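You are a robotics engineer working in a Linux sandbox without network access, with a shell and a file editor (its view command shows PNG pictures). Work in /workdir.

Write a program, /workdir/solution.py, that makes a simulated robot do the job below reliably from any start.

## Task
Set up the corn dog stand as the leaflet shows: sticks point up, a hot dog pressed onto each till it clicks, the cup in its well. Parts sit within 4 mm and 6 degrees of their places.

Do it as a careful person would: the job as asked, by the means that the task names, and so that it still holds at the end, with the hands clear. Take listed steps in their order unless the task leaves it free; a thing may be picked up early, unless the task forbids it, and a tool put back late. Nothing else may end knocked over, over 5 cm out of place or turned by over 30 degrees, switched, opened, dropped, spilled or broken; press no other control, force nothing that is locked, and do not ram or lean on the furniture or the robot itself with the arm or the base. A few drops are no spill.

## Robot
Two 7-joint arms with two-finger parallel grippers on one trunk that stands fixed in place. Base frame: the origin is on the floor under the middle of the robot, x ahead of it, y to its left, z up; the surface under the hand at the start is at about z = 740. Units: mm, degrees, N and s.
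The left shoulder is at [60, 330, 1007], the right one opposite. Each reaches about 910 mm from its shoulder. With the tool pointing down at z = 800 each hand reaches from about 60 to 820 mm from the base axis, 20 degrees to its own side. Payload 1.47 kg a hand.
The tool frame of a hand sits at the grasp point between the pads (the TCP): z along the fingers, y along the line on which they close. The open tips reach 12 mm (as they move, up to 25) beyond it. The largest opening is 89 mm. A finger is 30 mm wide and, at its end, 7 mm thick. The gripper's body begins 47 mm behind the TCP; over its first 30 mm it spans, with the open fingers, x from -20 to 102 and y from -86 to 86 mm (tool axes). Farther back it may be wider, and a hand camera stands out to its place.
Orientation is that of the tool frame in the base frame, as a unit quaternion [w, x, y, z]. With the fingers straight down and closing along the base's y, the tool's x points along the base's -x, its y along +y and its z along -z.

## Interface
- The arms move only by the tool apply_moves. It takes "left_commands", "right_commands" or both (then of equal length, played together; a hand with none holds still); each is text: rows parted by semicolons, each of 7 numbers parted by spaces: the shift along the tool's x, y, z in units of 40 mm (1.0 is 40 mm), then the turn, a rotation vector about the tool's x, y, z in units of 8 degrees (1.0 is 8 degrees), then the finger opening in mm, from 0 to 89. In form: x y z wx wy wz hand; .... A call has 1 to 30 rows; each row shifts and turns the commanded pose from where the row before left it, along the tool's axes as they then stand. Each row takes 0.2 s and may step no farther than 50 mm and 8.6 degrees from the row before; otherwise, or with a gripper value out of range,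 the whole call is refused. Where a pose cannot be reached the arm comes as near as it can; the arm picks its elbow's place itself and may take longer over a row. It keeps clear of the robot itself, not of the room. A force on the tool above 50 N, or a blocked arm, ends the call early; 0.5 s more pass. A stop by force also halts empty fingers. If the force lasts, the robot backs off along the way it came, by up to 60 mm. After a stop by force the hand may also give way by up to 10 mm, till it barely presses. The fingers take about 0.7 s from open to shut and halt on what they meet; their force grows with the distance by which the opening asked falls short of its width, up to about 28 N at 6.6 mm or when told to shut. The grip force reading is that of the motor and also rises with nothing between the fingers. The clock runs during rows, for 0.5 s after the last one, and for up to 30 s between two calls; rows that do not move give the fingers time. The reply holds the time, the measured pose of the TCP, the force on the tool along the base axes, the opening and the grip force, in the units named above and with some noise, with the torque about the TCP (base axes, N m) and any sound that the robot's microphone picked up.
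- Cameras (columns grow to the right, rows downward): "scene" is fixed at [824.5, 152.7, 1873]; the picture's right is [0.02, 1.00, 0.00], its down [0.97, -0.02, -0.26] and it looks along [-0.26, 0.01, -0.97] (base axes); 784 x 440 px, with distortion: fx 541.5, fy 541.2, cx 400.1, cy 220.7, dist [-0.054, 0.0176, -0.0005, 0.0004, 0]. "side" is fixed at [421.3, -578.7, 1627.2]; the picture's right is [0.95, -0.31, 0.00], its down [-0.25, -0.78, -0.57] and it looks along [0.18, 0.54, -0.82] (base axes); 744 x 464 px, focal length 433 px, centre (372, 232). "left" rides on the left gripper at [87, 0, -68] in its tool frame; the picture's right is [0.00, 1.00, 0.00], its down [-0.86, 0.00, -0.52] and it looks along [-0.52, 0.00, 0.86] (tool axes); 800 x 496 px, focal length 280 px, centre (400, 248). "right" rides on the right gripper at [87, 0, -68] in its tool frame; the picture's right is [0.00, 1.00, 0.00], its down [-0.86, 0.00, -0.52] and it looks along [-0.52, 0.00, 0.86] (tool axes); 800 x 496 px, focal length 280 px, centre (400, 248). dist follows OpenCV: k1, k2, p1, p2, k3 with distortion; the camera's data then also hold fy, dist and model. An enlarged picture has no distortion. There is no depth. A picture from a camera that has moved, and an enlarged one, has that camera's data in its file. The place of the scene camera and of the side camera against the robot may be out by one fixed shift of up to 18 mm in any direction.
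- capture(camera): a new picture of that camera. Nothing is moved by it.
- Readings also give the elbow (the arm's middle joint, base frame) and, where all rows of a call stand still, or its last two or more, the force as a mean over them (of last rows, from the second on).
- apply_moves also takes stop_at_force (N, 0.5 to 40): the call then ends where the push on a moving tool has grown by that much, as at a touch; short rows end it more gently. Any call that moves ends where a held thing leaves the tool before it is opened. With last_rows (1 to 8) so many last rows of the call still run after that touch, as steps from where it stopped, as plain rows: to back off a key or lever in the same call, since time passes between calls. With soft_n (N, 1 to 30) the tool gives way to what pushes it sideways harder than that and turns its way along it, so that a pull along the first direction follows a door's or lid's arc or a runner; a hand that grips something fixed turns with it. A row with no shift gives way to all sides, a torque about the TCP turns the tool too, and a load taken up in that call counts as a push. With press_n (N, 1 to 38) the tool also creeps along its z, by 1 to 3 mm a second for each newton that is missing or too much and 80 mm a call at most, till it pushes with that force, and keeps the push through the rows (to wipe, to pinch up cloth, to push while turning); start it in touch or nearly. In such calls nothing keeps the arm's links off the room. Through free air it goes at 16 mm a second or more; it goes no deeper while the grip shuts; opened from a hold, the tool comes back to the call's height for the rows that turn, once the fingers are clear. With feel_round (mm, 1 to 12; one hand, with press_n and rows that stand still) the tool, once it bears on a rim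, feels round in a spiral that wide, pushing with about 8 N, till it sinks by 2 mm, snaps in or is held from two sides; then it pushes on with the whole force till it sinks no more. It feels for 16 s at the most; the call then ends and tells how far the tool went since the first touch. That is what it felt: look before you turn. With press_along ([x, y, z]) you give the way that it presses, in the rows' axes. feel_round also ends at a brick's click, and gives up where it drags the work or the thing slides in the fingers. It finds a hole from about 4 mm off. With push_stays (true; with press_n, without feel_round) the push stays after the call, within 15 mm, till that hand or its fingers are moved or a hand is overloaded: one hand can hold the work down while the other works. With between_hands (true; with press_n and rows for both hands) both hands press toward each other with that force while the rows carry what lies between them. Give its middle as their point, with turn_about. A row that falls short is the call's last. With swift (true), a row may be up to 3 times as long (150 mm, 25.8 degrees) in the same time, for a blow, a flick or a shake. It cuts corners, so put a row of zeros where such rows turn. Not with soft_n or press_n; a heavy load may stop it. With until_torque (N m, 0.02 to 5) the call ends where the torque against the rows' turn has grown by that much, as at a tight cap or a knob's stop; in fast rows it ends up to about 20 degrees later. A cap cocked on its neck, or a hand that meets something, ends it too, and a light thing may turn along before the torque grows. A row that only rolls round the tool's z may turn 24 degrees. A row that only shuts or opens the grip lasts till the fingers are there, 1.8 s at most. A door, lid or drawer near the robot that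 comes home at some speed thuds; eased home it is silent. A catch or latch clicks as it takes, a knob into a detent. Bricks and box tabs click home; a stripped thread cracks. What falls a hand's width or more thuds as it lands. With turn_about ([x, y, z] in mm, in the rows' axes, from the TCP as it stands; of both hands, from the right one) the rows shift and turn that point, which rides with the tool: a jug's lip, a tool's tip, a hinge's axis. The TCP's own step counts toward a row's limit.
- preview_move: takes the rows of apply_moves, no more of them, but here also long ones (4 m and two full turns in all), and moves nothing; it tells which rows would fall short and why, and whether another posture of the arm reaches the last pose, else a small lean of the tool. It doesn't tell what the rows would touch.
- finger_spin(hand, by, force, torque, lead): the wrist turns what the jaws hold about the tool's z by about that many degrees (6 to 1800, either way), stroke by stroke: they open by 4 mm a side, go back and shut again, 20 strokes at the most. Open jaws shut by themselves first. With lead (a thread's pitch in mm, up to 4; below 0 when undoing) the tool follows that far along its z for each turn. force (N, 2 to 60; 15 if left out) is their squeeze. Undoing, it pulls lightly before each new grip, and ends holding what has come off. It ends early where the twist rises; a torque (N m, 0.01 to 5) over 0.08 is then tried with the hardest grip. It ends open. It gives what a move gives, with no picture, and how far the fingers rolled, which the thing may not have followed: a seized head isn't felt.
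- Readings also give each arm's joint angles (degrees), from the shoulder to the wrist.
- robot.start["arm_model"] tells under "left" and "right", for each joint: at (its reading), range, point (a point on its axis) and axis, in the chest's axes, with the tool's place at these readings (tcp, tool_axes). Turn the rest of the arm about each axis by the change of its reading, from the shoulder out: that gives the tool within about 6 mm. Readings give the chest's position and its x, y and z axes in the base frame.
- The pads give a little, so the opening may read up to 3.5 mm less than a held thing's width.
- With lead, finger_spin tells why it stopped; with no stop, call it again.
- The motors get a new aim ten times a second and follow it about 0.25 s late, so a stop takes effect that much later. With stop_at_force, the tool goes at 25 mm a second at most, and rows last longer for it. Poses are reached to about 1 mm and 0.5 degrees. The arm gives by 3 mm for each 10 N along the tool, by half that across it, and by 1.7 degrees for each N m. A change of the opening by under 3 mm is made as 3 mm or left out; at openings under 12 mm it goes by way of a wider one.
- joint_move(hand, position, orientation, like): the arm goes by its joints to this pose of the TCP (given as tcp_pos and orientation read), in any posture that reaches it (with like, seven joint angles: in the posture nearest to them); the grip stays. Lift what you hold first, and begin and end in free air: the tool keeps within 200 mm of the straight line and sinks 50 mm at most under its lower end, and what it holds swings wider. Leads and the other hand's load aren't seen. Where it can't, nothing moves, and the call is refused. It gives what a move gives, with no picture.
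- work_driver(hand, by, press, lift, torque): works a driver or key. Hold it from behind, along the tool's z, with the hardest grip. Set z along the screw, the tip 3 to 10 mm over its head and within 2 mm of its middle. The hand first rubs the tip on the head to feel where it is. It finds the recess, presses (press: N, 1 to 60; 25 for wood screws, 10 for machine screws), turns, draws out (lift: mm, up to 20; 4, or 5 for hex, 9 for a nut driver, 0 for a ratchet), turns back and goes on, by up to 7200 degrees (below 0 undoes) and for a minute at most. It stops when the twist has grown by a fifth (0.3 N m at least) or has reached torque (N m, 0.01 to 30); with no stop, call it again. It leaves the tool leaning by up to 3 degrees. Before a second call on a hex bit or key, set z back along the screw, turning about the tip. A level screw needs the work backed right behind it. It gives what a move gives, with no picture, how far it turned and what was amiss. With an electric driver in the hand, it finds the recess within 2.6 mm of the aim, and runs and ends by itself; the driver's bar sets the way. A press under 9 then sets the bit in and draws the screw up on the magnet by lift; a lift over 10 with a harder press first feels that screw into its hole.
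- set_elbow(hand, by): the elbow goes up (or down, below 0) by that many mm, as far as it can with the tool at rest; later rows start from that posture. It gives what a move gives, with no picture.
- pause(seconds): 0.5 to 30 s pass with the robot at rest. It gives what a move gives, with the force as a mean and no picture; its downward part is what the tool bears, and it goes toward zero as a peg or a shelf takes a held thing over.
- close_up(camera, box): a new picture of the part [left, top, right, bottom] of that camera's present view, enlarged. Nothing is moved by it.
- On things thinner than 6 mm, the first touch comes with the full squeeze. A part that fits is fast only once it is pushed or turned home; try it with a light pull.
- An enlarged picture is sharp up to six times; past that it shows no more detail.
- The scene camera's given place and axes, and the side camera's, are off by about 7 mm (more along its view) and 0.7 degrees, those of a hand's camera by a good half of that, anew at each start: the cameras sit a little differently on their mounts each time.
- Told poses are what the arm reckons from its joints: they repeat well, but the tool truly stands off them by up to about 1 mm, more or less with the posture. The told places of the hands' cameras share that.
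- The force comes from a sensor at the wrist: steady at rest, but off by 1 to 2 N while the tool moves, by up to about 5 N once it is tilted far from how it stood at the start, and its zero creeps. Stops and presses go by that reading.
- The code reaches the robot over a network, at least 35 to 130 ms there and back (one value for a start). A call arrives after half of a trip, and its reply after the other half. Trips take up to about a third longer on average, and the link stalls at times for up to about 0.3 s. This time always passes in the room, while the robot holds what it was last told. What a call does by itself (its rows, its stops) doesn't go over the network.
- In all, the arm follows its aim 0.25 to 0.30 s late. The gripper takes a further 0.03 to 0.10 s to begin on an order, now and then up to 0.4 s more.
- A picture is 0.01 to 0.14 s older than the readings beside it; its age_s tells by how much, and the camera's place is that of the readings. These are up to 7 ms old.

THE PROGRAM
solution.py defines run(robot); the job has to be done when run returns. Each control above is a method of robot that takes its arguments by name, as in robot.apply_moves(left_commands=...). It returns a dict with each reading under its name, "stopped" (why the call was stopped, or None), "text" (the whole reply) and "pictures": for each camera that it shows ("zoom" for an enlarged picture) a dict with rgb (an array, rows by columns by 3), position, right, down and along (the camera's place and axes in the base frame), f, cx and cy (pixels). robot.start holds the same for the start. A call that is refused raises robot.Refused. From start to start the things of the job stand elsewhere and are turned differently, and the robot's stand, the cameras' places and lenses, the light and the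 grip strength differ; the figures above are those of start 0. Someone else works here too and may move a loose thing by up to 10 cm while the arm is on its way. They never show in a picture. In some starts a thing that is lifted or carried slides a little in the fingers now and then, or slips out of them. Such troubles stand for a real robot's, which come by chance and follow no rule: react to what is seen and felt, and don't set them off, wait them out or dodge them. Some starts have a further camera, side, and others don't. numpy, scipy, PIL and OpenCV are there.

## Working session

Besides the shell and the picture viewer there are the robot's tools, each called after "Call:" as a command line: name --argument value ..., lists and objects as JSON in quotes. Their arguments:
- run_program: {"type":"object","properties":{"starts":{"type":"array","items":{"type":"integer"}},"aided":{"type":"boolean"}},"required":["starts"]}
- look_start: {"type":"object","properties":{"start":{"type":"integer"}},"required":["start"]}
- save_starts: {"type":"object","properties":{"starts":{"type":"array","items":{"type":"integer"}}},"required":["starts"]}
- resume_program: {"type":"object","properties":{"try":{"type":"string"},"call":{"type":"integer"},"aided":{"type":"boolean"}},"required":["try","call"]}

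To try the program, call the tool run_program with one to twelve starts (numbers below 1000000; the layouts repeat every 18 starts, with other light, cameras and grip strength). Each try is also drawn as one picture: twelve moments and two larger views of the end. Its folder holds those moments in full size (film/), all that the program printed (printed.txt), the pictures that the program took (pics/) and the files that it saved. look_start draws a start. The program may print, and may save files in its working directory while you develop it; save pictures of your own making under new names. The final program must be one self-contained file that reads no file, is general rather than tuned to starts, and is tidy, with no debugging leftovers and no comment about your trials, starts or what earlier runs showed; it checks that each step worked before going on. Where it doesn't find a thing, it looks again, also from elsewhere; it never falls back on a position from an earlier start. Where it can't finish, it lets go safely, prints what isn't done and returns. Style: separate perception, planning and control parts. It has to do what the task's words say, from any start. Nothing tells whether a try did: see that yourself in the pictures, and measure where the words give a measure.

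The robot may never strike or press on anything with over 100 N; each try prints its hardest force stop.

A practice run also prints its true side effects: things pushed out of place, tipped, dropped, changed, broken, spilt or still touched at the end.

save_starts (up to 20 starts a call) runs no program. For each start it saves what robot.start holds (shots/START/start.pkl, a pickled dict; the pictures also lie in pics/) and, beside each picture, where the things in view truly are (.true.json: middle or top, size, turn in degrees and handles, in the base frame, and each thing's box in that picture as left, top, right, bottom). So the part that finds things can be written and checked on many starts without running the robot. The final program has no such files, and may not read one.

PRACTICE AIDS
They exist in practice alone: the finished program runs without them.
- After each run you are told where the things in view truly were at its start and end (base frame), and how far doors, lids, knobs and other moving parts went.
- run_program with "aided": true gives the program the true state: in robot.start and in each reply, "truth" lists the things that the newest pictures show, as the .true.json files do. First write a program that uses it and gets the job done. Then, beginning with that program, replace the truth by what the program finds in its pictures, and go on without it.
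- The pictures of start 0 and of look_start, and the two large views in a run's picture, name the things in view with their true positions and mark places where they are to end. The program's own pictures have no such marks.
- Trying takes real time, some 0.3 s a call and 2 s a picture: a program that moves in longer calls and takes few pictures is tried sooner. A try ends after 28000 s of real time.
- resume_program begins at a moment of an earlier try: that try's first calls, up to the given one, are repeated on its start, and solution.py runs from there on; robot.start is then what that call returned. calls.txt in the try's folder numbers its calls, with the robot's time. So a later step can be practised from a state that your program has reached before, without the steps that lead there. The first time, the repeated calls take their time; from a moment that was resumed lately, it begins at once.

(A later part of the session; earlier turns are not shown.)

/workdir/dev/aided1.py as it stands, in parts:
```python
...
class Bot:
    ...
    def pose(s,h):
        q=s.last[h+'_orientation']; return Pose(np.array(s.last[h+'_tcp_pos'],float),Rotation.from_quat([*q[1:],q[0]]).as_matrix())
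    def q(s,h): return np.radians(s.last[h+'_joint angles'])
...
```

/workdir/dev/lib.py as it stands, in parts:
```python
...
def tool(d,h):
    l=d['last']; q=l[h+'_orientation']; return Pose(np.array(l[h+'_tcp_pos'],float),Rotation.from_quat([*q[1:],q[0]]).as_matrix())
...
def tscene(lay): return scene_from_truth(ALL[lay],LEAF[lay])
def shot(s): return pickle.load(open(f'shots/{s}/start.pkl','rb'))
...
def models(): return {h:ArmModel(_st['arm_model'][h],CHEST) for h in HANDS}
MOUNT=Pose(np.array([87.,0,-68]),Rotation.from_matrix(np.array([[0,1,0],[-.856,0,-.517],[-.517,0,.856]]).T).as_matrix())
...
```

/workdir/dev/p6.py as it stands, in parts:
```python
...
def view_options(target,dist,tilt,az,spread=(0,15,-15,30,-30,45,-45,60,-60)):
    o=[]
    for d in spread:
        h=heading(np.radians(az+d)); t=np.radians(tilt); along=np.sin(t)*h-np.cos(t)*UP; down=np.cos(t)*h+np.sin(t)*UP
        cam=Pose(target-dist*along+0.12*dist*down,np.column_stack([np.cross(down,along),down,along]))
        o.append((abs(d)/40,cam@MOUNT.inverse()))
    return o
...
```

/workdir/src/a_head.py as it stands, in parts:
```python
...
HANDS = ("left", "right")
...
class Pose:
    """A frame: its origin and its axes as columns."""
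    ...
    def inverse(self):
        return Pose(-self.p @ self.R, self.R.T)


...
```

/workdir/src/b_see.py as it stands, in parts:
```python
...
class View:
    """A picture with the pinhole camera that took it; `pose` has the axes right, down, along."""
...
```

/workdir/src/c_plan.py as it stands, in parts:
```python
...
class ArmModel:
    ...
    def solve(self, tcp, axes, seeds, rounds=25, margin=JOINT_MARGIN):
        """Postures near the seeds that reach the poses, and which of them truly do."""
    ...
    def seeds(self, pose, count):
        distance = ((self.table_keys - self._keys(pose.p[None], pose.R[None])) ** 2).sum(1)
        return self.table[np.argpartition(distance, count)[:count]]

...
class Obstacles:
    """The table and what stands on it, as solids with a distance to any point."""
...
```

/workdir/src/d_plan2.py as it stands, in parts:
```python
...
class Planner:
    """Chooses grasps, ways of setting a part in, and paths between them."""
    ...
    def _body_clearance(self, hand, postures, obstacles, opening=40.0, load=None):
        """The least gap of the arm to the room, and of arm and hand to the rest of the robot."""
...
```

```bash
cd /workdir && cat dev/lib.py dev/truth.py dev/aided1.py dev/p6.py dev/p7.py
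```

```text
import pickle,glob,json,sys,time,os
os.chdir('/workdir')
for f in sorted(glob.glob('src/[a-d]*.py'))+['dev/truth.py','dev/all.py']: exec(compile(open(f).read(),f,'exec'))
np.set_printoptions(precision=2,suppress=True,linewidth=190)
def load(f):
    d=pickle.load(open(f[:-4]+'.pkl','rb')); d['pic']['rgb']=cv2.imread(f[:-4]+'.png')[...,::-1].copy(); return d
def tool(d,h):
    l=d['last']; q=l[h+'_orientation']; return Pose(np.array(l[h+'_tcp_pos'],float),Rotation.from_quat([*q[1:],q[0]]).as_matrix())
def hand_of(d):
    for h in HANDS:
        if np.linalg.norm(tool(d,h).p-d['pic']['position'])<130: return h
def lay_of(run): return int(run.split('start')[1].split('/')[0])%18
def tscene(lay): return scene_from_truth(ALL[lay],LEAF[lay])
def shot(s): return pickle.load(open(f'shots/{s}/start.pkl','rb'))
_st=shot(0); CHEST=Pose(np.array(_st['chest position']),np.array(_st['chest axes']).T)
def models(): return {h:ArmModel(_st['arm_model'][h],CHEST) for h in HANDS}
MOUNT=Pose(np.array([87.,0,-68]),Rotation.from_matrix(np.array([[0,1,0],[-.856,0,-.517],[-.517,0,.856]]).T).as_matrix())
def hview(d,corr=None,hide=True):
    v=View(d['pic'],corr); h=hand_of(d); v.tool=tool(d,h) if h else None
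    if h and hide:
        c,r=hand_balls(d['last'][h+'_width']); v.hide(v.tool.to_base(c),r+(1.5 if corr else 5))
    return v
def draw(view,outs,name,scale=2,fit=None,crop=None):
    im=view.rgb*(0.55+0.45*view.open[...,None]); im=cv2.resize(im.astype(np.uint8),None,fx=scale,fy=scale,interpolation=cv2.INTER_CUBIC)
    for o in outs:
        p,n,s=in_picture(view,o)
        for i,(a,b) in enumerate(zip(p,s)):
            if abs(a).max()<5000: cv2.circle(im,tuple(int(round(((x+.5)*scale-.5)*16)) for x in a),20,(0,255,0) if b and (fit is None or fit[i]) else (255,0,255) if b else (0,0,255),-1,cv2.LINE_AA,4)
    if crop: im=im[crop[1]*scale:crop[3]*scale,crop[0]*scale:crop[2]*scale]
    cv2.imwrite(name,im[...,::-1])
_cal={}
def calib(run,h):
    if (run,h) not in _cal:
        ds=[load(f) for f in sorted(glob.glob(f'runs/{run}/*calib.png'))]; ds=[d for d in ds if hand_of(d)==h]
        if len(ds)<3: _cal[run,h]=None; return None
        B=tscene(lay_of(run)).block; vs=[hview(d) for d in ds]
        for v in vs: v.pose=v.tool@MOUNT
        def out(x,v):
            m=v.pose@nudge(x[4:]).inverse()@v.pose.inverse()
            return block_outline(m@slid(B,x),v.pose.p,range(6) if h=='left' else [])
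        f=fit_outline(vs,out,[10,10,.02,.05,4,4,4,.01,.01,.01],(14,8,4,2,2))
        _cal[run,h]=(MOUNT@nudge(f.values[4:]),slid(B,f.values))
    return _cal[run,h]
def cview(f):
    d=load(f); h=hand_of(d); c=calib(f.split('/')[1],h)
    if c is None: return None,d
    v=View(d['pic']); v.tool=tool(d,h); v.pose=v.tool@c[0]; v.hand=h
    cc,r=hand_balls(d['last'][h+'_width']); v.hide(v.tool.to_base(cc),r+1)
    return v,d
def part_frame(p,hint=UP): return Pose(p.middle,axes_from(p.axis,hint))
def varied(p,x,hint=UP):
    F=part_frame(p,hint); return p.moved(F@nudge([*x[:5],0])@F.inverse())
def scene_from_truth(things, leaf=None):
    sc=Scene()
    groups={'pointed stick':[], 'hot dog':[]}
    for t in things:
        c=np.array(t['centre'],float)
        if t['name']=='skewer block': sc.block=flat_pose(c[0],c[1],776,np.radians(t['yaw']))
        elif t['name']=='dipping cup': sc.cup=Part(CUP,c-UP*65,UP)
        elif t['name'] in groups and not any(np.allclose(c,o) for o in groups[t['name']]): groups[t['name']].append(c)
    for n,kind in (('pointed stick',STICK),('hot dog',HOT_DOG)):
        P=np.array(sorted(groups[n],key=lambda c:c[0])); d=unit(P[-1]-P[0]); m=P.mean(0)
        sc.trays[TRAY_OF[kind]]=flat_pose(m[0],m[1],740,bearing(d)); u=np.cross(d,UP)
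        for c in P:
            c[2]=740+TRAY_OF[kind].part_height
            sc.loose.append(Part(kind,c-u*kind.length/2,u))
    if leaf is not None:
        a,b=np.array(leaf,float); m=(a+b)/2; d=b-a; n=np.array([d[1],-d[0]]); n*=np.sign(n[0]); sc.leaflet=flat_pose(m[0],m[1],740,bearing(n))
    return sc
LEAF={0:[(851,121),(855,-314)],1:[(884,196),(910,-232)],2:[(769,-201),(730,217)],3:[(757,129),(781,-294)],4:[(882,202),(881,-211)],5:[(750,235),(783,-173)],6:[(875,231),(888,-190)],7:[(870,213),(859,-216)],8:[(694,399),(778,-17)],9:[(863,39),(884,-382)],10:[(729,-135),(763,286)],11:[(742,230),(795,-175)],12:[(762,-197),(744,231)],13:[(781,-114),(751,308)],14:[(894,121),(894,-307)],15:[(926,-170),(908,253)],16:[(801,-141),(755,284)],17:[(794,138),(798,-289)]}
def shot_truth(s):
    import json,glob
    th=[]
    for f in glob.glob(f'/workdir/shots/{s}/pics/*.true.json'): th+=json.load(open(f))['things']
    return th

import pickle, time
np.set_printoptions(precision=1,suppress=True,linewidth=200)
PARK=np.radians([-42.4,-14.7,-3.1,115,-0.8,79.5,134.9])
class Bot:
    def __init__(s,robot):
        s.r=robot; s.last=dict(robot.start); s.grip={'left':89,'right':89}; s.n=0; s.truth=robot.start.get('truth')
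        st=robot.start; chest=Pose(np.array(st['chest position']),np.array(st['chest axes']).T)
        s.models={h:ArmModel(st['arm_model'][h],chest) for h in HANDS}; s.known=None
    def upd(s,rep,h=None,tag=''):
        s.last.update(rep); s.rep=rep
        extra=[l for l in rep['text'].split('\n') if not l.startswith(('time','left_','right_','chest','left joints','right joints','truth'))]
        if h: print('  %6.1f %-8s'%(rep['time'],tag),h[0],np.array(rep[h+'_tcp_pos']),'F',rep[h+'_force'],'T',rep[h+'_ft_torque'],'w',rep[h+'_width'],rep[h+'_grasp_force'],'|',(rep['stopped'] or '')[:60],[l for l in extra if not l.startswith('stopped in')] or '')
        return rep
    def pose(s,h):
        q=s.last[h+'_orientation']; return Pose(np.array(s.last[h+'_tcp_pos'],float),Rotation.from_quat([*q[1:],q[0]]).as_matrix())
    def q(s,h): return np.radians(s.last[h+'_joint angles'])
    def move(s,h,goal,g=None,step=15,tag='move',extra=0,**k):
        if g is not None: s.grip[h]=g
        a=s.pose(h); R=a.R; rv=Rotation.from_matrix(R.T@goal.R).as_rotvec()
        n=min(30-extra,max(1,int(np.ceil(max(np.linalg.norm(goal.p-a.p)/step,np.degrees(np.linalg.norm(rv))/5))))); rows=[]
        for i in range(n):
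            rows.append([*(R.T@(goal.p-a.p)/n/40),*(np.degrees(rv)/n/8),s.grip[h]]); R=R@turn(rv/n)
        rows+=[[0]*6+[s.grip[h]]]*extra
        return s.send(h,rows,tag,**k)
    def send(s,h,rows,tag,**k):
        return s.upd(s.r.apply_moves(**{h+'_commands':';'.join(' '.join('%.4f'%v for v in r) for r in rows)},**k),h,tag)
    def fingers(s,h,g):
        s.grip[h]=g; return s.send(h,[[0]*6+[g]]*2,'grip')
    def jmove(s,h,q,pose=None,depth=0):
        pose=pose or s.models[h].pose(q); x=Rotation.from_matrix(pose.R).as_quat()
        try: rep=s.upd(s.r.joint_move(hand=h,position=pose.p.tolist(),orientation=[float(x[3]),*x[:3].tolist()],like=np.degrees(q).tolist()),h,'joint')
        except s.r.Refused as e:
            print('REFUSED',e,np.degrees(s.q(h)),np.degrees(q))
            if depth>2: raise
            s.jmove(h,(s.q(h)+q)/2,None,depth+1); s.jmove(h,q,pose,depth+1); return
        if np.abs(np.degrees(s.q(h)-q)).max()>8: print('        dq',np.degrees(s.q(h)-q),'dp',s.pose(h).p-pose.p)
    def go(s,pl,h,stroke,load=None):
        path=pl.path(h,stroke.posture,s.last[h+'_width'],load)
        if path is None:
            print('NO PATH')
            for q in (PARK,): 
                for qq in pl.path(h,q,s.last[h+'_width'],load): s.jmove(h,qq)
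            path=pl.path(h,stroke.posture,s.last[h+'_width'],load)
        for q in path[:-1]: s.jmove(h,q)
        s.jmove(h,path[-1],stroke.poses[0])
    def save(s,name,pic,rep):
        s.n+=1; name='%03d_%s'%(s.n,name); pic=dict(pic); rgb=pic.pop('rgb')
        pickle.dump(dict(pic=pic,last={k:v for k,v in s.last.items() if k!='pictures'},truth=rep.get('truth')),open(name+'.pkl','wb')); cv2.imwrite(name+'.png',rgb[...,::-1])
    def cap(s,c,name):
        rep=s.r.capture(camera=c); s.last.update(rep); pic=rep['pictures'][c]; s.save(name,pic,rep); s.truth=rep.get('truth'); return pic
    def zoom(s,c,pic,P,half,name):
        d=P-pic['position']; u=pic['cx']+pic['f']*(d@pic['right'])/(d@pic['along']); v=pic['cy']+pic['f']*(d@pic['down'])/(d@pic['along'])
        hv=half*0.62; u=np.clip(u,half,800-half); v=np.clip(v,hv,496-hv)
        rep=s.r.close_up(camera=c,box=[int(u-half),int(v-hv),int(u+half),int(v+hv)]); s.save(name,rep['pictures']['zoom'],rep)
    def show(s,name,P):
        c=[t for t in s.truth if t['name']==name]
        if c:
            t=min(c,key=lambda t:np.linalg.norm(np.array(t['centre'])-P)); print('     truth',t['name'],t['centre'],t['yaw'],t['tilt'],t['foot_top_z'],'expected',P)
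def plan(pl,h,part,goal,travel,without):
    kind=part.kind; best=None
    dist={STICK:(95,85,75),HOT_DOG:(72,62,80)}.get(kind)
    for pref,lean in enumerate((40,32,47,24,16,9) if kind is not CUP else (60,70,50,40,80)):
        base=0.25*pref
        if best and best[0]<base+1.0: break
        opts=pl.take_options(part,np.radians(lean),dist) if kind is not CUP else pl.cup_options(part,np.radians(lean))
        take=pl.best_stroke(h,opts,Obstacles(pl.scene))
        if not take: continue
        seat=pl.best_stroke(h,pl.seat_options(take.load,goal,travel,[part,*without]),Obstacles(pl.scene,[part]),near=take.posture)
        if seat and (not best or base+take.cost+seat.cost<best[0]): best=(base+take.cost+seat.cost,take,seat,lean)
    return best
MOUNT=Pose(np.array([87.,0,-68]),np.array([[0,1,0],[-.856,0,-.517],[-.517,0,.856]]).T)
MOUNT=Pose(MOUNT.p,Rotation.from_matrix(MOUNT.R).as_matrix())
def view_options(target,dist,tilt,az,spread=(0,15,-15,30,-30,45,-45,60,-60)):
    o=[]
    for d in spread:
        h=heading(np.radians(az+d)); t=np.radians(tilt); along=np.sin(t)*h-np.cos(t)*UP; down=np.cos(t)*h+np.sin(t)*UP
        cam=Pose(target-dist*along+0.12*dist*down,np.column_stack([np.cross(down,along),down,along]))
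        o.append((abs(d)/40,cam@MOUNT.inverse()))
    return o
class Watch:
    def __init__(s,truth): s.known=[(t['name'],np.array(t['centre'])) for t in truth]
    def check(s,truth,tag):
        for t in truth:
            c=np.array(t['centre']); d=[np.linalg.norm(c-k) for n,k in s.known if n==t['name']]
            if not d or min(d)>2.5:
                print('     NEW',tag,t['name'],t['centre'],t['yaw'],t['tilt'],'%.0f'%min(d+[999])); s.known.append((t['name'],c))
def run(robot):
    b=Bot(robot); w=Watch(b.truth); print('cams',list(robot.start['pictures']))
    def cap(c,name):
        p=b.cap(c,name); w.check(b.truth,name); return p
    def park(h): b.go(pl,h,Stroke(0,[b.models[h].pose(PARK)],PARK))
    def look(h,opts,name):
        st=pl.best_pose(h,opts,89)
        if not st: print('NO VIEW',name); return
        b.go(pl,h,st); return cap(h,name)
    blk=[t for t in b.truth if t['name']=='skewer block'][0]
    lay=min(BLK,key=lambda k:np.linalg.norm(np.array(BLK[k])-blk['centre'][:2])); print('layout',lay)
    sc=scene_from_truth(ALL[lay],LEAF[lay]); pl=Planner(sc,b.models,b.q); w=Watch(ALL[lay])
    def refresh():
        moved=False
        for t in b.truth:
            c=np.array(t['centre'],float)
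            if t['name']=='skewer block' and np.linalg.norm(c[:2]-sc.block.p[:2])>2: sc.block=flat_pose(c[0],c[1],776,np.radians(t['yaw'])); moved=True
            if t['name']=='dipping cup' and sc.cup and np.linalg.norm(c-sc.cup.middle)>3: sc.cup=Part(CUP,c-65*UP,UP); moved=True
        return moved
    park('right'); park('left'); pic=cap('scene','scene')
    if 'side' in robot.start['pictures']: cap('side','side')
    for kind,h,name in ((STICK,'left','pointed stick'),(HOT_DOG,'right','hot dog'),(CUP,None,'dipping cup')):
        if h:
            sg=1 if h=='left' else -1
            look(h,view_options(np.array([640,130*sg,740.]),520,20,0),'survey'); refresh()
            for tilt,az in ((31,-sg*110),(0,-sg*50),(31,0),(31,sg*70)): look(h,view_options(sc.block.p,270,tilt,az),'calib'); refresh()
        parts=[p for p in sc.parts() if p.kind is kind]
        order=sorted(range(6),key=lambda k:-np.linalg.norm(sc.hole(k)-b.models[h or 'left'].points[0]))
        for i,part in enumerate(parts):
          for attempt in range(2):
            k=order[i]
            if kind is CUP: part=sc.cup
            goal=Part(kind,sc.hole(k)+UP*(-30 if kind is STICK else 56.5),UP) if kind is not CUP else Part(CUP,sc.well()-24*UP,UP)
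            travel={STICK:45,HOT_DOG:80,CUP:45}[kind]
            if kind is HOT_DOG and k not in sc.sticks: break
            if kind is CUP:
                ps={hh:plan(pl,hh,part,goal,travel,[]) for hh in HANDS}; print({hh:p and p[0] for hh,p in ps.items()})
                h=min(HANDS,key=lambda hh:ps[hh][0] if ps[hh] else 99); p=ps[h]
                if attempt==0:
                    b.fingers(h,89); look(h,view_options(part.head,200,10,0),'cup'); look(h,view_options(part.middle,260,40,0),'cup')
                    if refresh(): continue
            else: p=plan(pl,h,part,goal,travel,[sc.sticks[k]] if kind is HOT_DOG else [])
            if not p: print('NO PLAN',name,i); break
            c,take,seat,lean=p
            print('==',name,i,'hole',k,lean,take.load.foot,take.load.axis)
            if abs(b.grip[h]-(kind.opening if kind is not CUP else 89))>1: b.fingers(h,kind.opening if kind is not CUP else 89)
            b.go(pl,h,take); pic=cap(h,'hover')
            if refresh(): continue
            if min(np.linalg.norm(np.array(t['centre'])-part.middle) for t in b.truth if t['name']==name)>3: print('MOVED AWAY'); break
            b.move(h,take.poses[1],stop_at_force=5); b.fingers(h,0); pic=cap(h,'gripped')
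            if kind is CUP: sc.cup=None
            else: sc.loose.remove(part)
            b.move(h,take.poses[2]); 
            b.go(pl,h,seat,take.load); pic=cap(h,'above'); held=take.load.moved(b.pose(h)); b.show(name,held.middle)
            if i<2: b.zoom(h,pic,held.foot,100,'abovez')
            if b.last[h+'_width']<kind.radius: print('LOST'); b.fingers(h,kind.opening); cap('scene','lost'); break
            t=min((t for t in b.truth if t['name']==name),key=lambda t:np.linalg.norm(np.array(t['centre'])-held.middle))
            off=np.array(t['centre'])-held.middle
            if np.linalg.norm(off)>2.2 or t['tilt']>1:
                print('SLIP tool frame',off@b.pose(h).R,'tilt',t['tilt'],'base',off); b.zoom(h,pic,held.foot,100,'slipz')
                b.move(h,seat.poses[0].shifted(-off)); seat.poses=[p.shifted(-off) for p in seat.poses]
            if kind is HOT_DOG:
                b.move(h,seat.poses[1].shifted(8*UP),step=8,stop_at_force=8)
                rep=b.move(h,seat.poses[1].shifted(-9*UP),step=2,stop_at_force=26)
                if 'snap' not in rep['text']: rep=b.move(h,b.pose(h).shifted(-12*UP),step=2,stop_at_force=26)
            else:
                b.move(h,seat.poses[1].shifted(-6*UP),step=6,stop_at_force=6)
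            b.fingers(h,kind.opening); b.move(h,seat.poses[2]); pic=cap(h,'away'); b.show(name,goal.middle)
            if kind is STICK: sc.sticks[k]=goal
            elif kind is HOT_DOG: sc.hot_dogs[k]=goal
            else: sc.cup=goal
            break
        b.fingers(h,89)
        look(h,view_options(sc.block.p+100*UP,330,45,0),'check')
        park(h)
    cap('scene','end')
def run(robot):
    b=Bot(robot); h='right'; b.grip[h]=0
    cmd=b.pose(h)
    def to(goal,step=8,extra=0,**k):
        nonlocal cmd
        a=cmd; R=a.R; rv=Rotation.from_matrix(R.T@goal.R).as_rotvec()
        n=min(30-extra,max(1,int(np.ceil(np.linalg.norm(goal.p-a.p)/step)))); rows=[]
        for i in range(n):
            rows.append([*(R.T@(goal.p-a.p)/n/40),*(np.degrees(rv)/n/8),b.grip[h]]); R=R@turn(rv/n)
        rep=b.send(h,rows+[[0]*6+[b.grip[h]]]*extra,'move',**k)
        if rep['stopped']:
            d=unit(goal.p-a.p); cmd=Pose(a.p+d*((b.pose(h).p-a.p)@d),goal.R)
        else: cmd=goal
        print('       cmd',cmd.p,'rot err',np.degrees(Rotation.from_matrix(b.pose(h).R@cmd.R.T).as_rotvec()))
        return rep
    hole=np.array([606,-84.7,895.])
    def show():
        b.cap(h,'x'); b.show('hot dog',hole)
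    top=cmd
    to(top.shifted(-84*UP),stop_at_force=4); show()
    to(cmd.shifted(-24*UP),step=2,stop_at_force=20); show()
    z=b.pose(h).p[2]
    for dz in (1,2,3,4):
        rep=to(Pose(np.array([*top.p[:2],z+dz]),top.R),extra=2)
        if rep[h+'_force'][2]<-0.3: break
    show()
    for g in (15,18,21,24,30): b.fingers(h,g); show()
    out=unit(0.35*UP-unit(top.R[:,2]*[1,1,0]))
    to(cmd.shifted(55*out)); show()
    for i in range(2):
        robot.pause(seconds=15); show()
```

```bash
cd /workdir && ls runs/008_start2 | grep png | tr '\n' ' ' && cat dev/mont.py && python dev/mont.py /tmp/m.png 2 784 runs/008_start{1,2,3,4,5,6}/001_scene.png
```

```text
001_scene.png 002_side.png 003_calib.png 004_calib.png 005_calib.png 006_hover.png 007_gripped.png 008_above.png 009_abovez.png 010_away.png 011_hover.png 012_gripped.png 013_above.png 014_abovez.png 015_away.png 016_hover.png 017_gripped.png 018_above.png 019_away.png 020_hover.png 021_gripped.png 022_above.png 023_away.png 024_hover.png 025_gripped.png 026_above.png 027_slipz.png 028_away.png 029_hover.png 030_gripped.png 031_above.png 032_away.png 033_check.png 034_calib.png 035_calib.png 036_calib.png 037_calib.png 038_hover.png 039_gripped.png 040_above.png 041_abovez.png 042_away.png 043_hover.png 044_gripped.png 045_above.png 046_abovez.png 047_away.png 048_hover.png 049_gripped.png 050_above.png 051_away.png 052_hover.png 053_gripped.png 054_above.png 055_away.png 056_hover.png 057_gripped.png 058_above.png 059_slipz.png 060_away.png 061_hover.png 062_gripped.png 063_above.png 064_away.png 065_check.png 066_cup.png 067_hover.png 068_gripped.png 069_above.png 070_abovez.png 071_away.png 072_check.png 073_end.png film.png import sys
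from PIL import Image, ImageDraw
out=sys.argv[1]; cols=int(sys.argv[2]); w=int(sys.argv[3]); fs=sys.argv[4:]
ims=[Image.open(f).convert('RGB') for f in fs]
h=max(int(i.height*w/i.width) for i in ims)
W=Image.new('RGB',(cols*w,((len(ims)+cols-1)//cols)*h))
for k,(i,f) in enumerate(zip(ims,fs)):
    i=i.resize((w,int(i.height*w/i.width)),Image.LANCZOS); ImageDraw.Draw(i).text((3,3),f.split('/')[-1],fill=(0,255,0))
    W.paste(i,((k%cols)*w,(k//cols)*h))
W.save(out)
```

View /tmp/m.png

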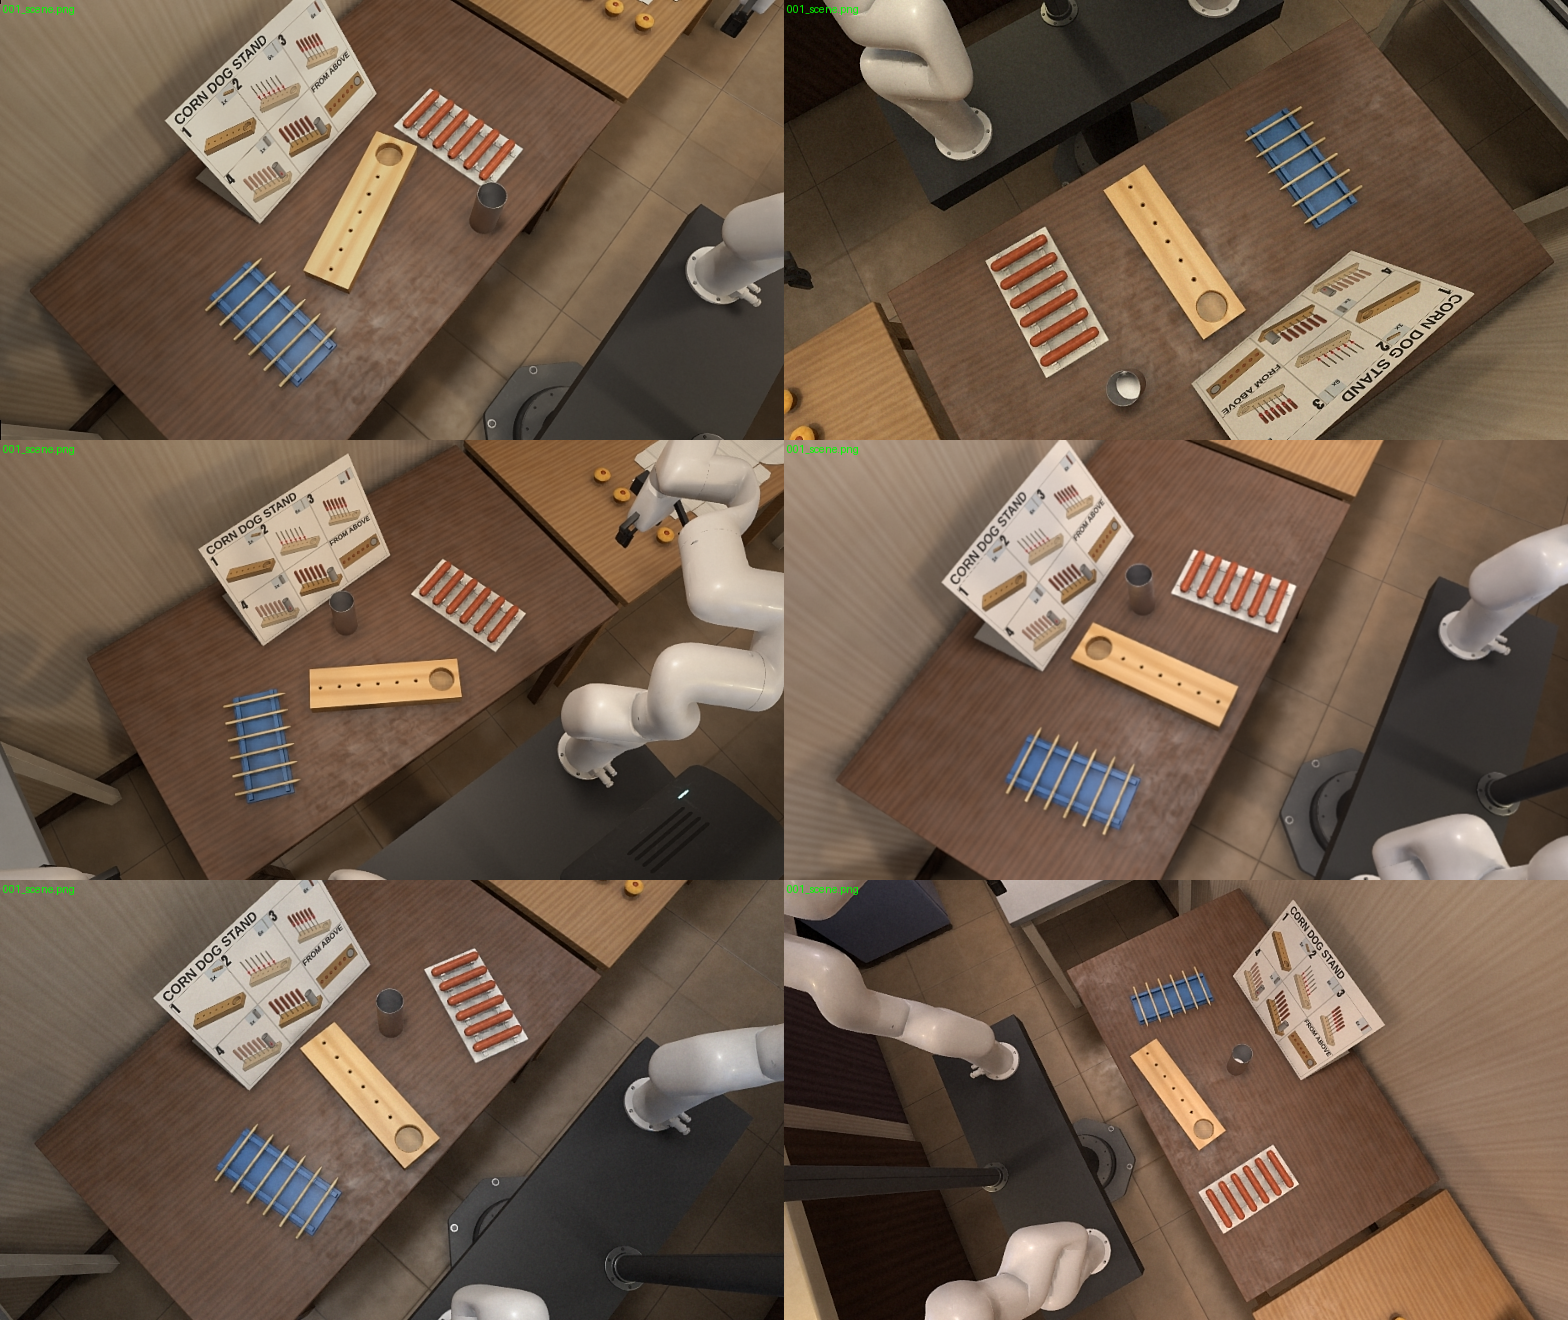

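```bash
cd /workdir && r=runs/008_start2; python dev/mont.py /tmp/m.png 3 600 $r/{006_hover,007_gripped,008_above,010_away,033_check,038_hover,039_gripped,040_above,042_away,065_check,066_cup,067_hover,068_gripped,069_above,072_check}.png
```

```text
(no output)
```

View /tmp/m.png

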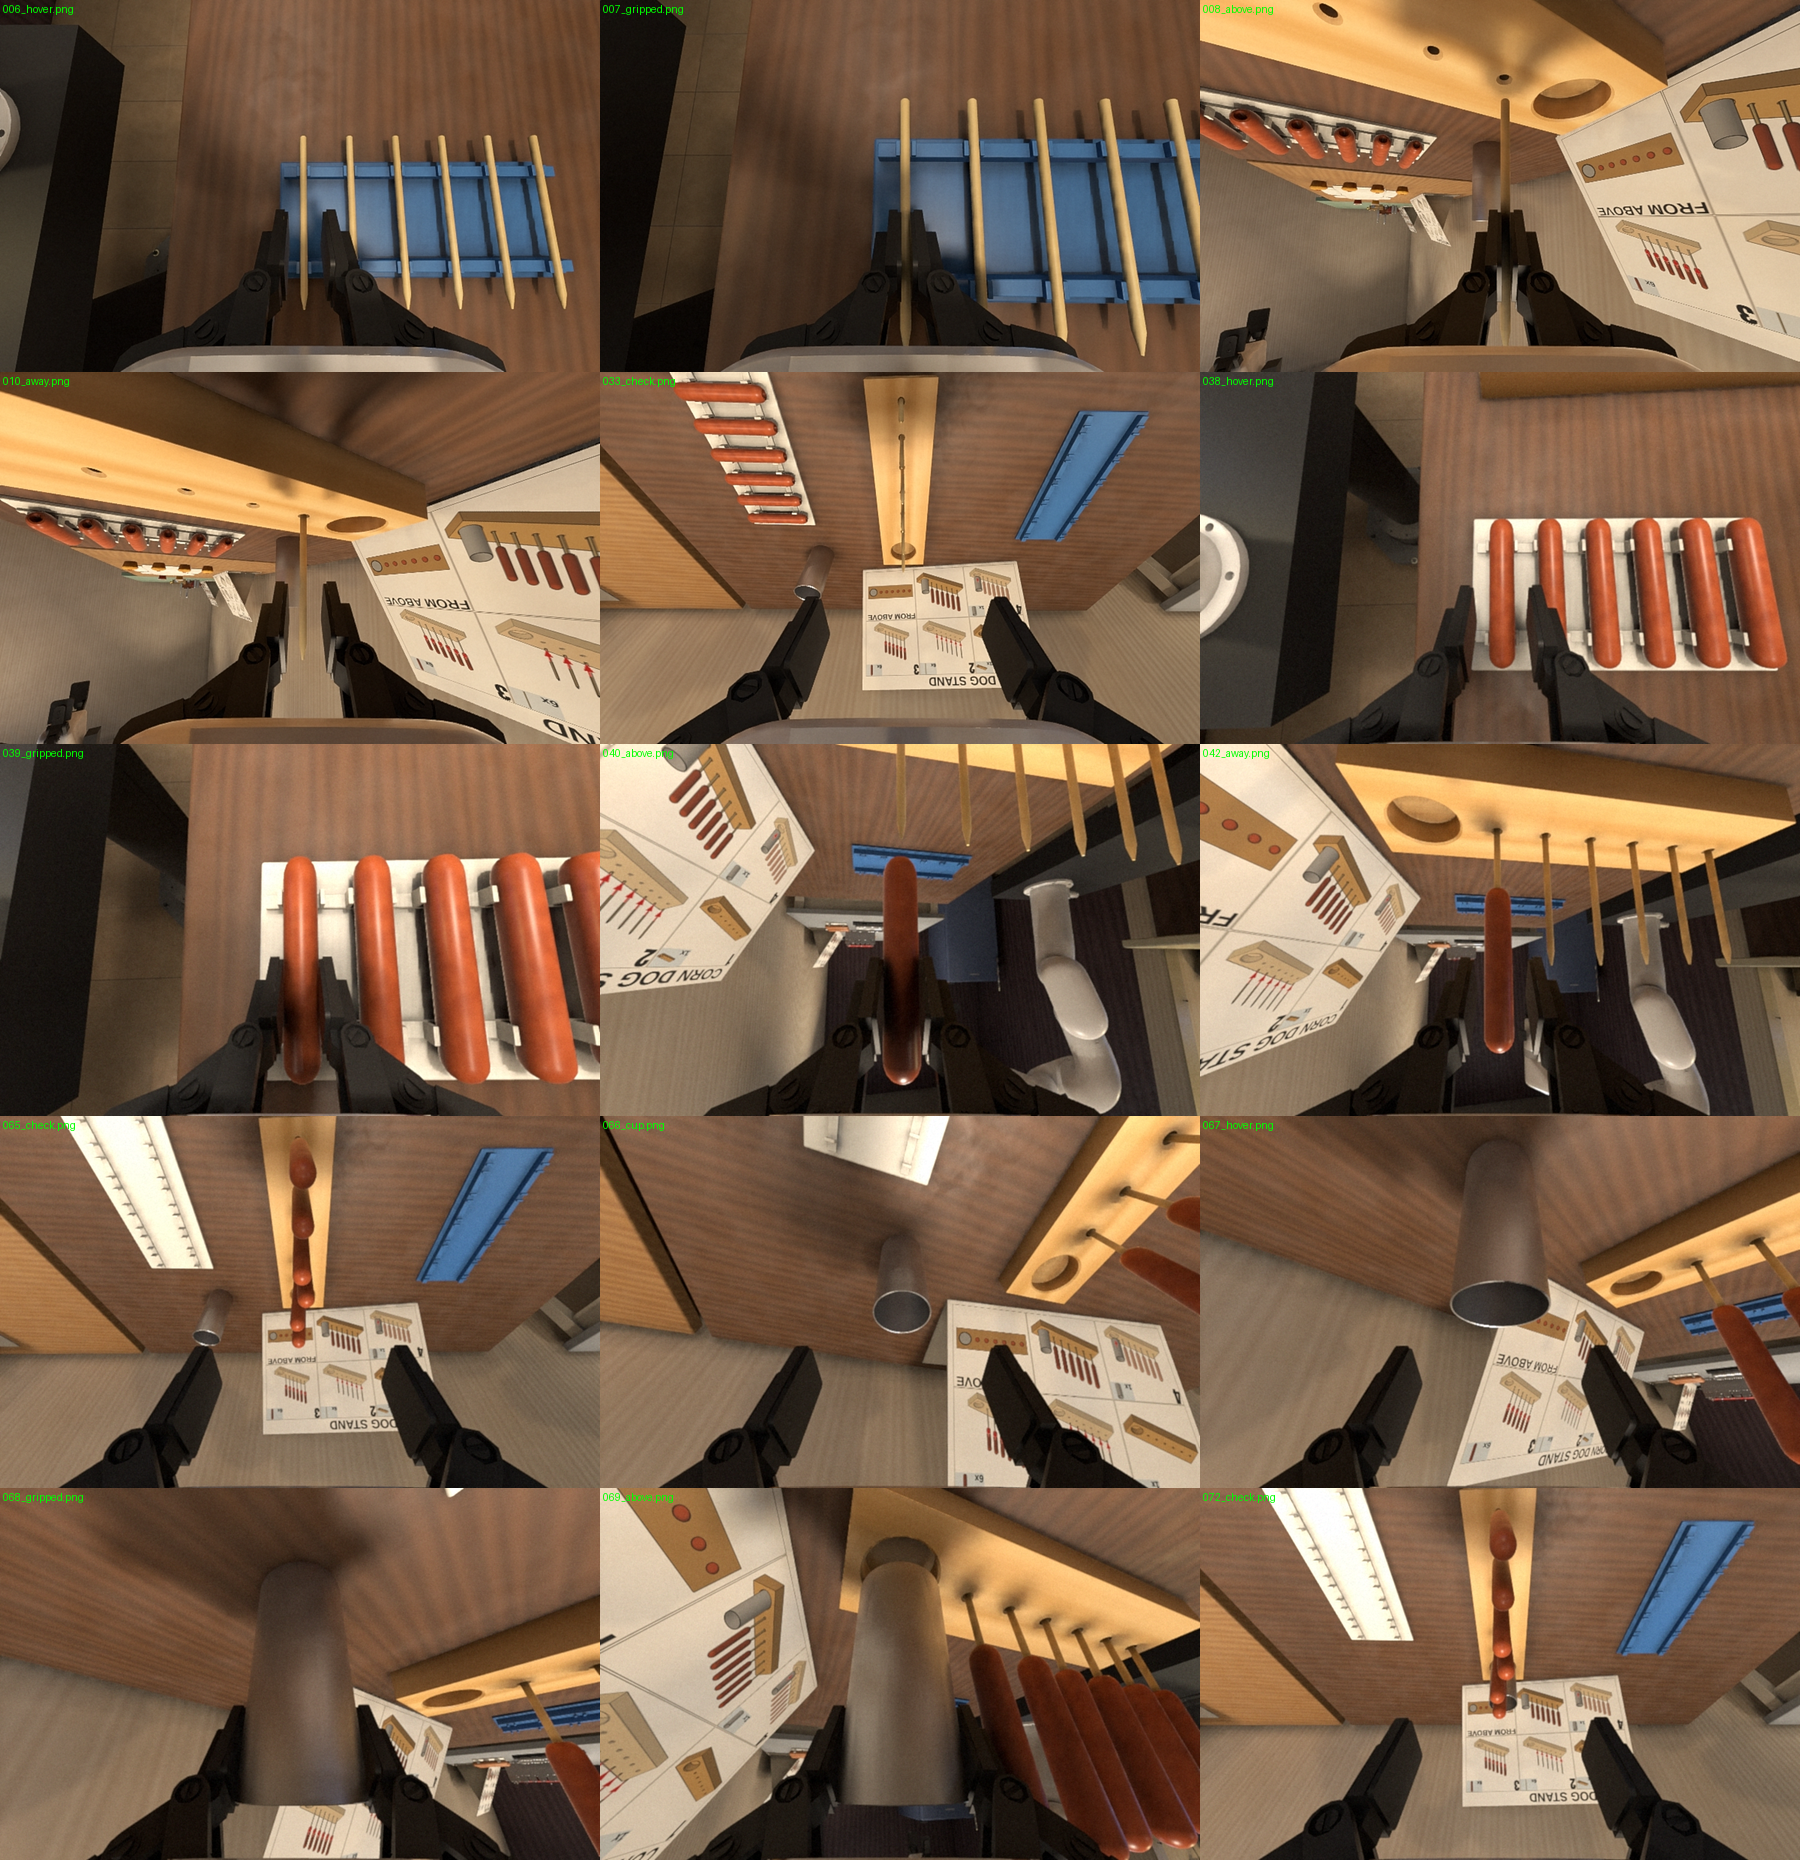

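```bash
cd /workdir && cat > /tmp/a.py <<'E'
exec(open('/workdir/dev/lib.py').read())
for s in range(18):
    st=shot(s); o=[]
    for h in HANDS:
        v=View(st['pictures'][h]); q=st[h+'_orientation']; T=Pose(np.array(st[h+'_tcp_pos']),Rotation.from_quat([*q[1:],q[0]]).as_matrix())
        m=T.inverse()@v.told; o+=[m.p,np.degrees(Rotation.from_matrix(MOUNT.R.T@m.R).as_rotvec()),round(v.focal[0]),v.rgb.shape[:2]]
    print(s,*o,st['chest position'],list(st['pictures']),st['pictures']['scene']['rgb'].shape)
print({k:(v if not hasattr(v,'shape') or v.size<10 else v.shape) for k,v in st['pictures']['left'].items()})
E
OMP_NUM_THREADS=1 python /tmp/a.py; sed -n 1,12p runs/008_start2/calls.txt | cut -c1-200
```

```text
0 [ 87.   -0.7 -67.7] [-0.05  0.03  0.05] 280 (496, 800) [ 86.3    1.13 -68.9 ] [-0.06  0.06  0.01] 280 (496, 800) [0.1, -0.0, 1007.0] ['scene', 'right', 'left', 'side'] (440, 784, 3)
1 [ 86.3    0.84 -67.9 ] [-0.06 -0.    0.04] 280 (496, 800) [ 86.16  -0.76 -68.67] [-0.02  0.02  0.06] 280 (496, 800) [0.1, 0.0, 1007.0] ['scene', 'right', 'left', 'side'] (440, 784, 3)
2 [ 87.64  -0.3  -67.52] [-0.02 -0.07  0.12] 280 (496, 800) [ 85.86   0.63 -68.77] [ 0.04 -0.07  0.06] 280 (496, 800) [0.1, 0.1, 1006.9] ['scene', 'right', 'left', 'side'] (440, 784, 3)
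3 [ 87.1   0.7 -67.8] [-0.02  0.04 -0.01] 280 (496, 800) [ 85.5   -0.67 -68.7 ] [-0.05  0.01 -0.07] 280 (496, 800) [-0.0, -0.2, 1006.9] ['scene', 'right', 'left', 'side'] (440, 784, 3)
4 [ 87.14   0.76 -68.03] [ 0.07  0.08 -0.03] 280 (496, 800) [ 85.3  -0.6 -68.9] [ 0.03  0.03 -0.01] 280 (496, 800) [-0.0, -0.1, 1006.9] ['scene', 'right', 'left', 'side'] (440, 784, 3)
5 [ 87.8   0.5 -67.7] [0.02 0.05 0.01] 280 (496, 800) [ 85.47   0.22 -68.57] [ 0.06  0.02 -0.06] 280 (496, 800) [0.1, -0.0, 1007.1] ['scene', 'right', 'left', 'side'] (440, 784, 3)
6 [ 86.96  -0.7  -67.87] [ 0.02 -0.02  0.03] 280 (496, 800) [ 86.56   0.8  -68.57] [-0.04 -0.01 -0.01] 280 (496, 800) [-0.1, -0.1, 1006.9] ['scene', 'right', 'left', 'side'] (440, 784, 3)
7 [ 85.5   0.2 -67.6] [-0.01 -0.03 -0.  ] 280 (496, 800) [ 87.16  -1.   -68.77] [-0.01 -0.03  0.01] 280 (496, 800) [-0.0, -0.1, 1007.0] ['scene', 'right', 'left', 'side'] (440, 784, 3)
8 [ 86.4   -0.53 -67.7 ] [-0.08  0.02  0.08] 280 (496, 800) [ 87.2   0.6 -68.2] [-0.05  0.07  0.07] 280 (496, 800) [0.1, 0.1, 1007.0] ['scene', 'right', 'left', 'side'] (440, 784, 3)
9 [ 86.2   1.1 -67.8] [ 0.03 -0.02  0.  ] 280 (496, 800) [ 85.8   -1.23 -69.2 ] [ 0.01 -0.03 -0.  ] 280 (496, 800) [0.0, -0.1, 1007.0] ['scene', 'right', 'left', 'side'] (440, 784, 3)
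10 [ 86.9    0.36 -67.8 ] [-0.16 -0.02 -0.  ] 280 (496, 800) [ 86.08  -0.12 -68.66] [-0.16 -0.12  0.02] 280 (496, 800) [0.0, -0.1, 1007.1] ['scene', 'right', 'left', 'side'] (440, 784, 3)
11 [ 86.9    1.04 -68.1 ] [ 0.08 -0.14  0.04] 280 (496, 800) [ 85.5   -0.67 -68.7 ] [-0.01 -0.12  0.05] 280 (496, 800) [0.1, 0.1, 1006.9] ['scene', 'right', 'left', 'side'] (440, 784, 3)
12 [ 86.8   0.2 -67.9] [-0.03  0.03 -0.06] 280 (496, 800) [ 86.4  -0.3 -68.1] [-0.05  0.05 -0.02] 280 (496, 800) [0.0, -0.0, 1007.0] ['scene', 'right', 'left', 'side'] (440, 784, 3)
13 [ 87.2    0.75 -67.8 ] [-0.01 -0.05  0.  ] 280 (496, 800) [ 85.76   0.   -68.87] [ 0.04 -0.03 -0.  ] 280 (496, 800) [0.1, 0.1, 1006.9] ['scene', 'right', 'left', 'side'] (440, 784, 3)
14 [ 85.3    0.63 -67.8 ] [-0.02 -0.03 -0.04] 280 (496, 800) [ 86.3  -1.4 -67.3] [-0.   -0.03  0.06] 280 (496, 800) [-0.1, -0.0, 1007.0] ['scene', 'right', 'left', 'side'] (440, 784, 3)
15 [ 87.     0.47 -67.7 ] [-0.03 -0.08  0.01] 280 (496, 800) [ 85.54  -0.17 -68.43] [-0.07 -0.02 -0.09] 280 (496, 800) [-0.1, -0.0, 1006.9] ['scene', 'right', 'left', 'side'] (440, 784, 3)
16 [ 86.03   0.8  -67.74] [-0.    0.05 -0.04] 280 (496, 800) [ 86.44  -1.44 -68.02] [-0.11  0.06 -0.02] 280 (496, 800) [0.1, 0.1, 1006.9] ['scene', 'right', 'left', 'side'] (440, 784, 3)
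17 [ 85.8  -0.2 -67.5] [-0.12  0.06 -0.02] 280 (496, 800) [ 87.13  -0.7  -68.35] [-0.1   0.02 -0.01] 280 (496, 800) [-0.1, -0.0, 1007.0] ['scene', 'right', 'left', 'side'] (440, 784, 3)
{'position': array([ 295. ,   90.5, 1151.2]), 'right': array([-0.,  1.,  0.]), 'down': array([0.85, 0.  , 0.52]), 'along': array([ 0.52,  0.  , -0.85]), 'f': 279.9, 'cx': 400.0, 'cy': 248.0, 'age_s': 0.037, 'rgb': (496, 800, 3)}
1 6.4 s joint_move
2 12.7 s joint_move
3 12.8 s capture
4 13.0 s capture
5 14.5 s joint_move
6 16.1 s joint_move
7 16.3 s capture
8 22.1 s joint_move
9 22.2 s capture
10 24.4 s joint_move
11 24.6 s capture
12 26.6 s apply_moves
```

```bash
cd /workdir && cat dev/plantest.py; cat > /tmp/a.py <<'E'
exec(open('/workdir/dev/lib.py').read())
exec(open('/workdir/dev/p6.py').read().split('class Watch')[0])
PARK=np.radians([-42.4,-14.7,-3.1,115,-0.8,79.5,134.9])
M=models(); print(np.degrees(M['left'].low),np.degrees(M['left'].high)); print(M['left'].points, M['left'].tool.p, M['left'].pose(PARK).p, M['right'].pose(PARK).p)
sc=tscene(2); pl=Planner(sc,M,lambda h:PARK)
for c,p in view_options(np.array([640,130,740.]),520,20,0)[:3]:
    q,ok=M['left'].solve(p.p,p.R,M['left'].seeds(p,13)); print(p.p,ok,np.degrees(q[0]),pl._body_clearance('left',q,Obstacles(sc)))
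E
OMP_NUM_THREADS=1 python /tmp/a.py
```

```text
import pickle,time,sys
for f in ('src/a_head.py','src/c_plan.py','src/d_plan2.py','dev/truth.py'): exec(open(f).read())
np.set_printoptions(precision=0,suppress=True,linewidth=170)
st=pickle.load(open('shots/0/start.pkl','rb'))
chest=Pose(np.array(st['chest position']),np.array(st['chest axes']).T)
A={h:ArmModel(st['arm_model'][h],chest) for h in HANDS}
PARK={'left':np.radians([-42.4,-14.7,-3.1,115,-0.8,79.5,134.9]),'right':np.radians([-42.4,-14.7,-3.1,115,-0.8,79.5,134.9])*[1,1,1,1,1,1,1]}
for h in HANDS: print(A[h].pose(PARK[h]).p)
def plan(pl,h,part,goal,travel,without):
    kind=part.kind; best=None
    dist={STICK:(95,85,75),HOT_DOG:(72,62,80)}.get(kind)
    for pref,lean in enumerate((40,32,47,24,16,9) if kind is not CUP else (60,70,50,40,80)):
        base=0.25*pref
        if best and best[0]<base+1.0: break
        opts=pl.take_options(part,np.radians(lean),dist) if kind is not CUP else pl.cup_options(part,np.radians(lean))
        take=pl.best_stroke(h,opts,Obstacles(pl.scene))
        if not take: continue
        seat=pl.best_stroke(h,pl.seat_options(take.load,goal,travel,[part,*without]),Obstacles(pl.scene,[part]),near=take.posture)
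        if seat and (not best or base+take.cost+seat.cost<best[0]): best=(base+take.cost+seat.cost,take,seat,lean)
    return best
for s in map(int,sys.argv[1:]):
    sc=scene_from_truth(shot_truth(s),LEAF[s]); print('== layout',s); Q=dict(PARK); pl=Planner(sc,A,lambda h:Q[h]); t0=time.time()
    for kind,h in ((STICK,'left'),(HOT_DOG,'right'),(CUP,'right')):
        parts=[p for p in sc.parts() if p.kind is kind]
        sh=A[h].points[0]
        order=sorted(range(6),key=lambda k:-np.linalg.norm(sc.hole(k)-sh))
        for i,part in enumerate(parts):
            k=order[i]
            goal=Part(kind,sc.hole(k)+UP*(-28 if kind is STICK else 55),UP) if kind is not CUP else Part(CUP,sc.well()-24*UP,UP)
            b=plan(pl,h,part,goal,{STICK:48,HOT_DOG:85,CUP:45}[kind],[sc.sticks[k]] if kind is HOT_DOG else [])
            if b:
                c,take,seat,lean=b
                p1=pl.path(h,take.posture,kind.opening); Q[h]=A[h].solve(take.poses[2].p,take.poses[2].R,take.posture)[0][0]
            if kind is CUP: sc.cup=None
            else: sc.loose.remove(part)
            if b:
                p2=pl.path(h,seat.posture,2*kind.radius,take.load); Q[h]=A[h].solve(seat.poses[2].p,seat.poses[2].R,seat.posture)[0][0]
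                g=take.poses[1]
                if c>3 or not p1 or not p2 or len(sys.argv)<3: print(' ',kind.name,i,'hole',k,'cost %.1f take %.1f seat %.1f lean %d roll %.0f'%(c,take.cost,seat.cost,lean,np.degrees(np.arcsin(g.R[2,1]))),'yaw %.0f'%((np.degrees(bearing(seat.poses[1].R[:,2])-bearing(sc.block.R[:,0])))%360),p1 and len(p1),p2 and len(p2),np.degrees(take.posture),np.degrees(seat.posture))
            else: print(' ',kind.name,i,'hole',k,'NO PLAN')
            if kind is STICK: sc.sticks[k]=goal
            elif kind is HOT_DOG: sc.hot_dogs[k]=goal
            else: sc.cup=goal
        print('  park',pl.path(h,PARK[h],40) is not None); Q[h]=PARK[h]
    print('  time',time.time()-t0)
[-175. -116. -175.   -3. -175.  -95. -175.] [175. 118. 175. 181. 175. 178. 175.]
[[  60.1  330.  1007. ]
 [  60.1  330.  1007. ]
 [   5.2  279.8 1290.4]
 [  40.7  316.1 1303.7]
 [ 285.4  563.6 1256.7]
 [ 285.4  563.6 1256.7]
 [ 339.   617.5 1159.7]] [ 339.   617.5 1009.9] [ 340.99  620.62 1072.07] [ 341.05 -620.55 1071.99]
[ 593.02  130.   1166.47] [False False False False False False False False False False False False False] [  43.32   65.68 -136.5    40.6   104.3   143.3   168.  ] [ 42.19 135.61 126.56  76.4   40.67 117.47  55.03  76.21  37.98  99.58  83.23 118.38  67.48]
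[ 594.62  117.84 1166.47] [False False False False False False False False False False False False False] [   9.26   30.49   18.19   46.56   -2.17  112.2  -138.13] [157.56 156.33  28.74 165.29 144.65  88.63 101.49 143.01 109.62 154.14  74.24  28.66  91.56]
[ 594.62  142.16 1166.47] [False False False False False False False False False False False False False] [ 40.54  40.1  -59.63  39.86  34.46 123.78 164.02] [100.32 125.08 115.3   57.75 106.63  42.29  63.91  64.75  67.76  80.26 129.26 111.67  66.82]
```

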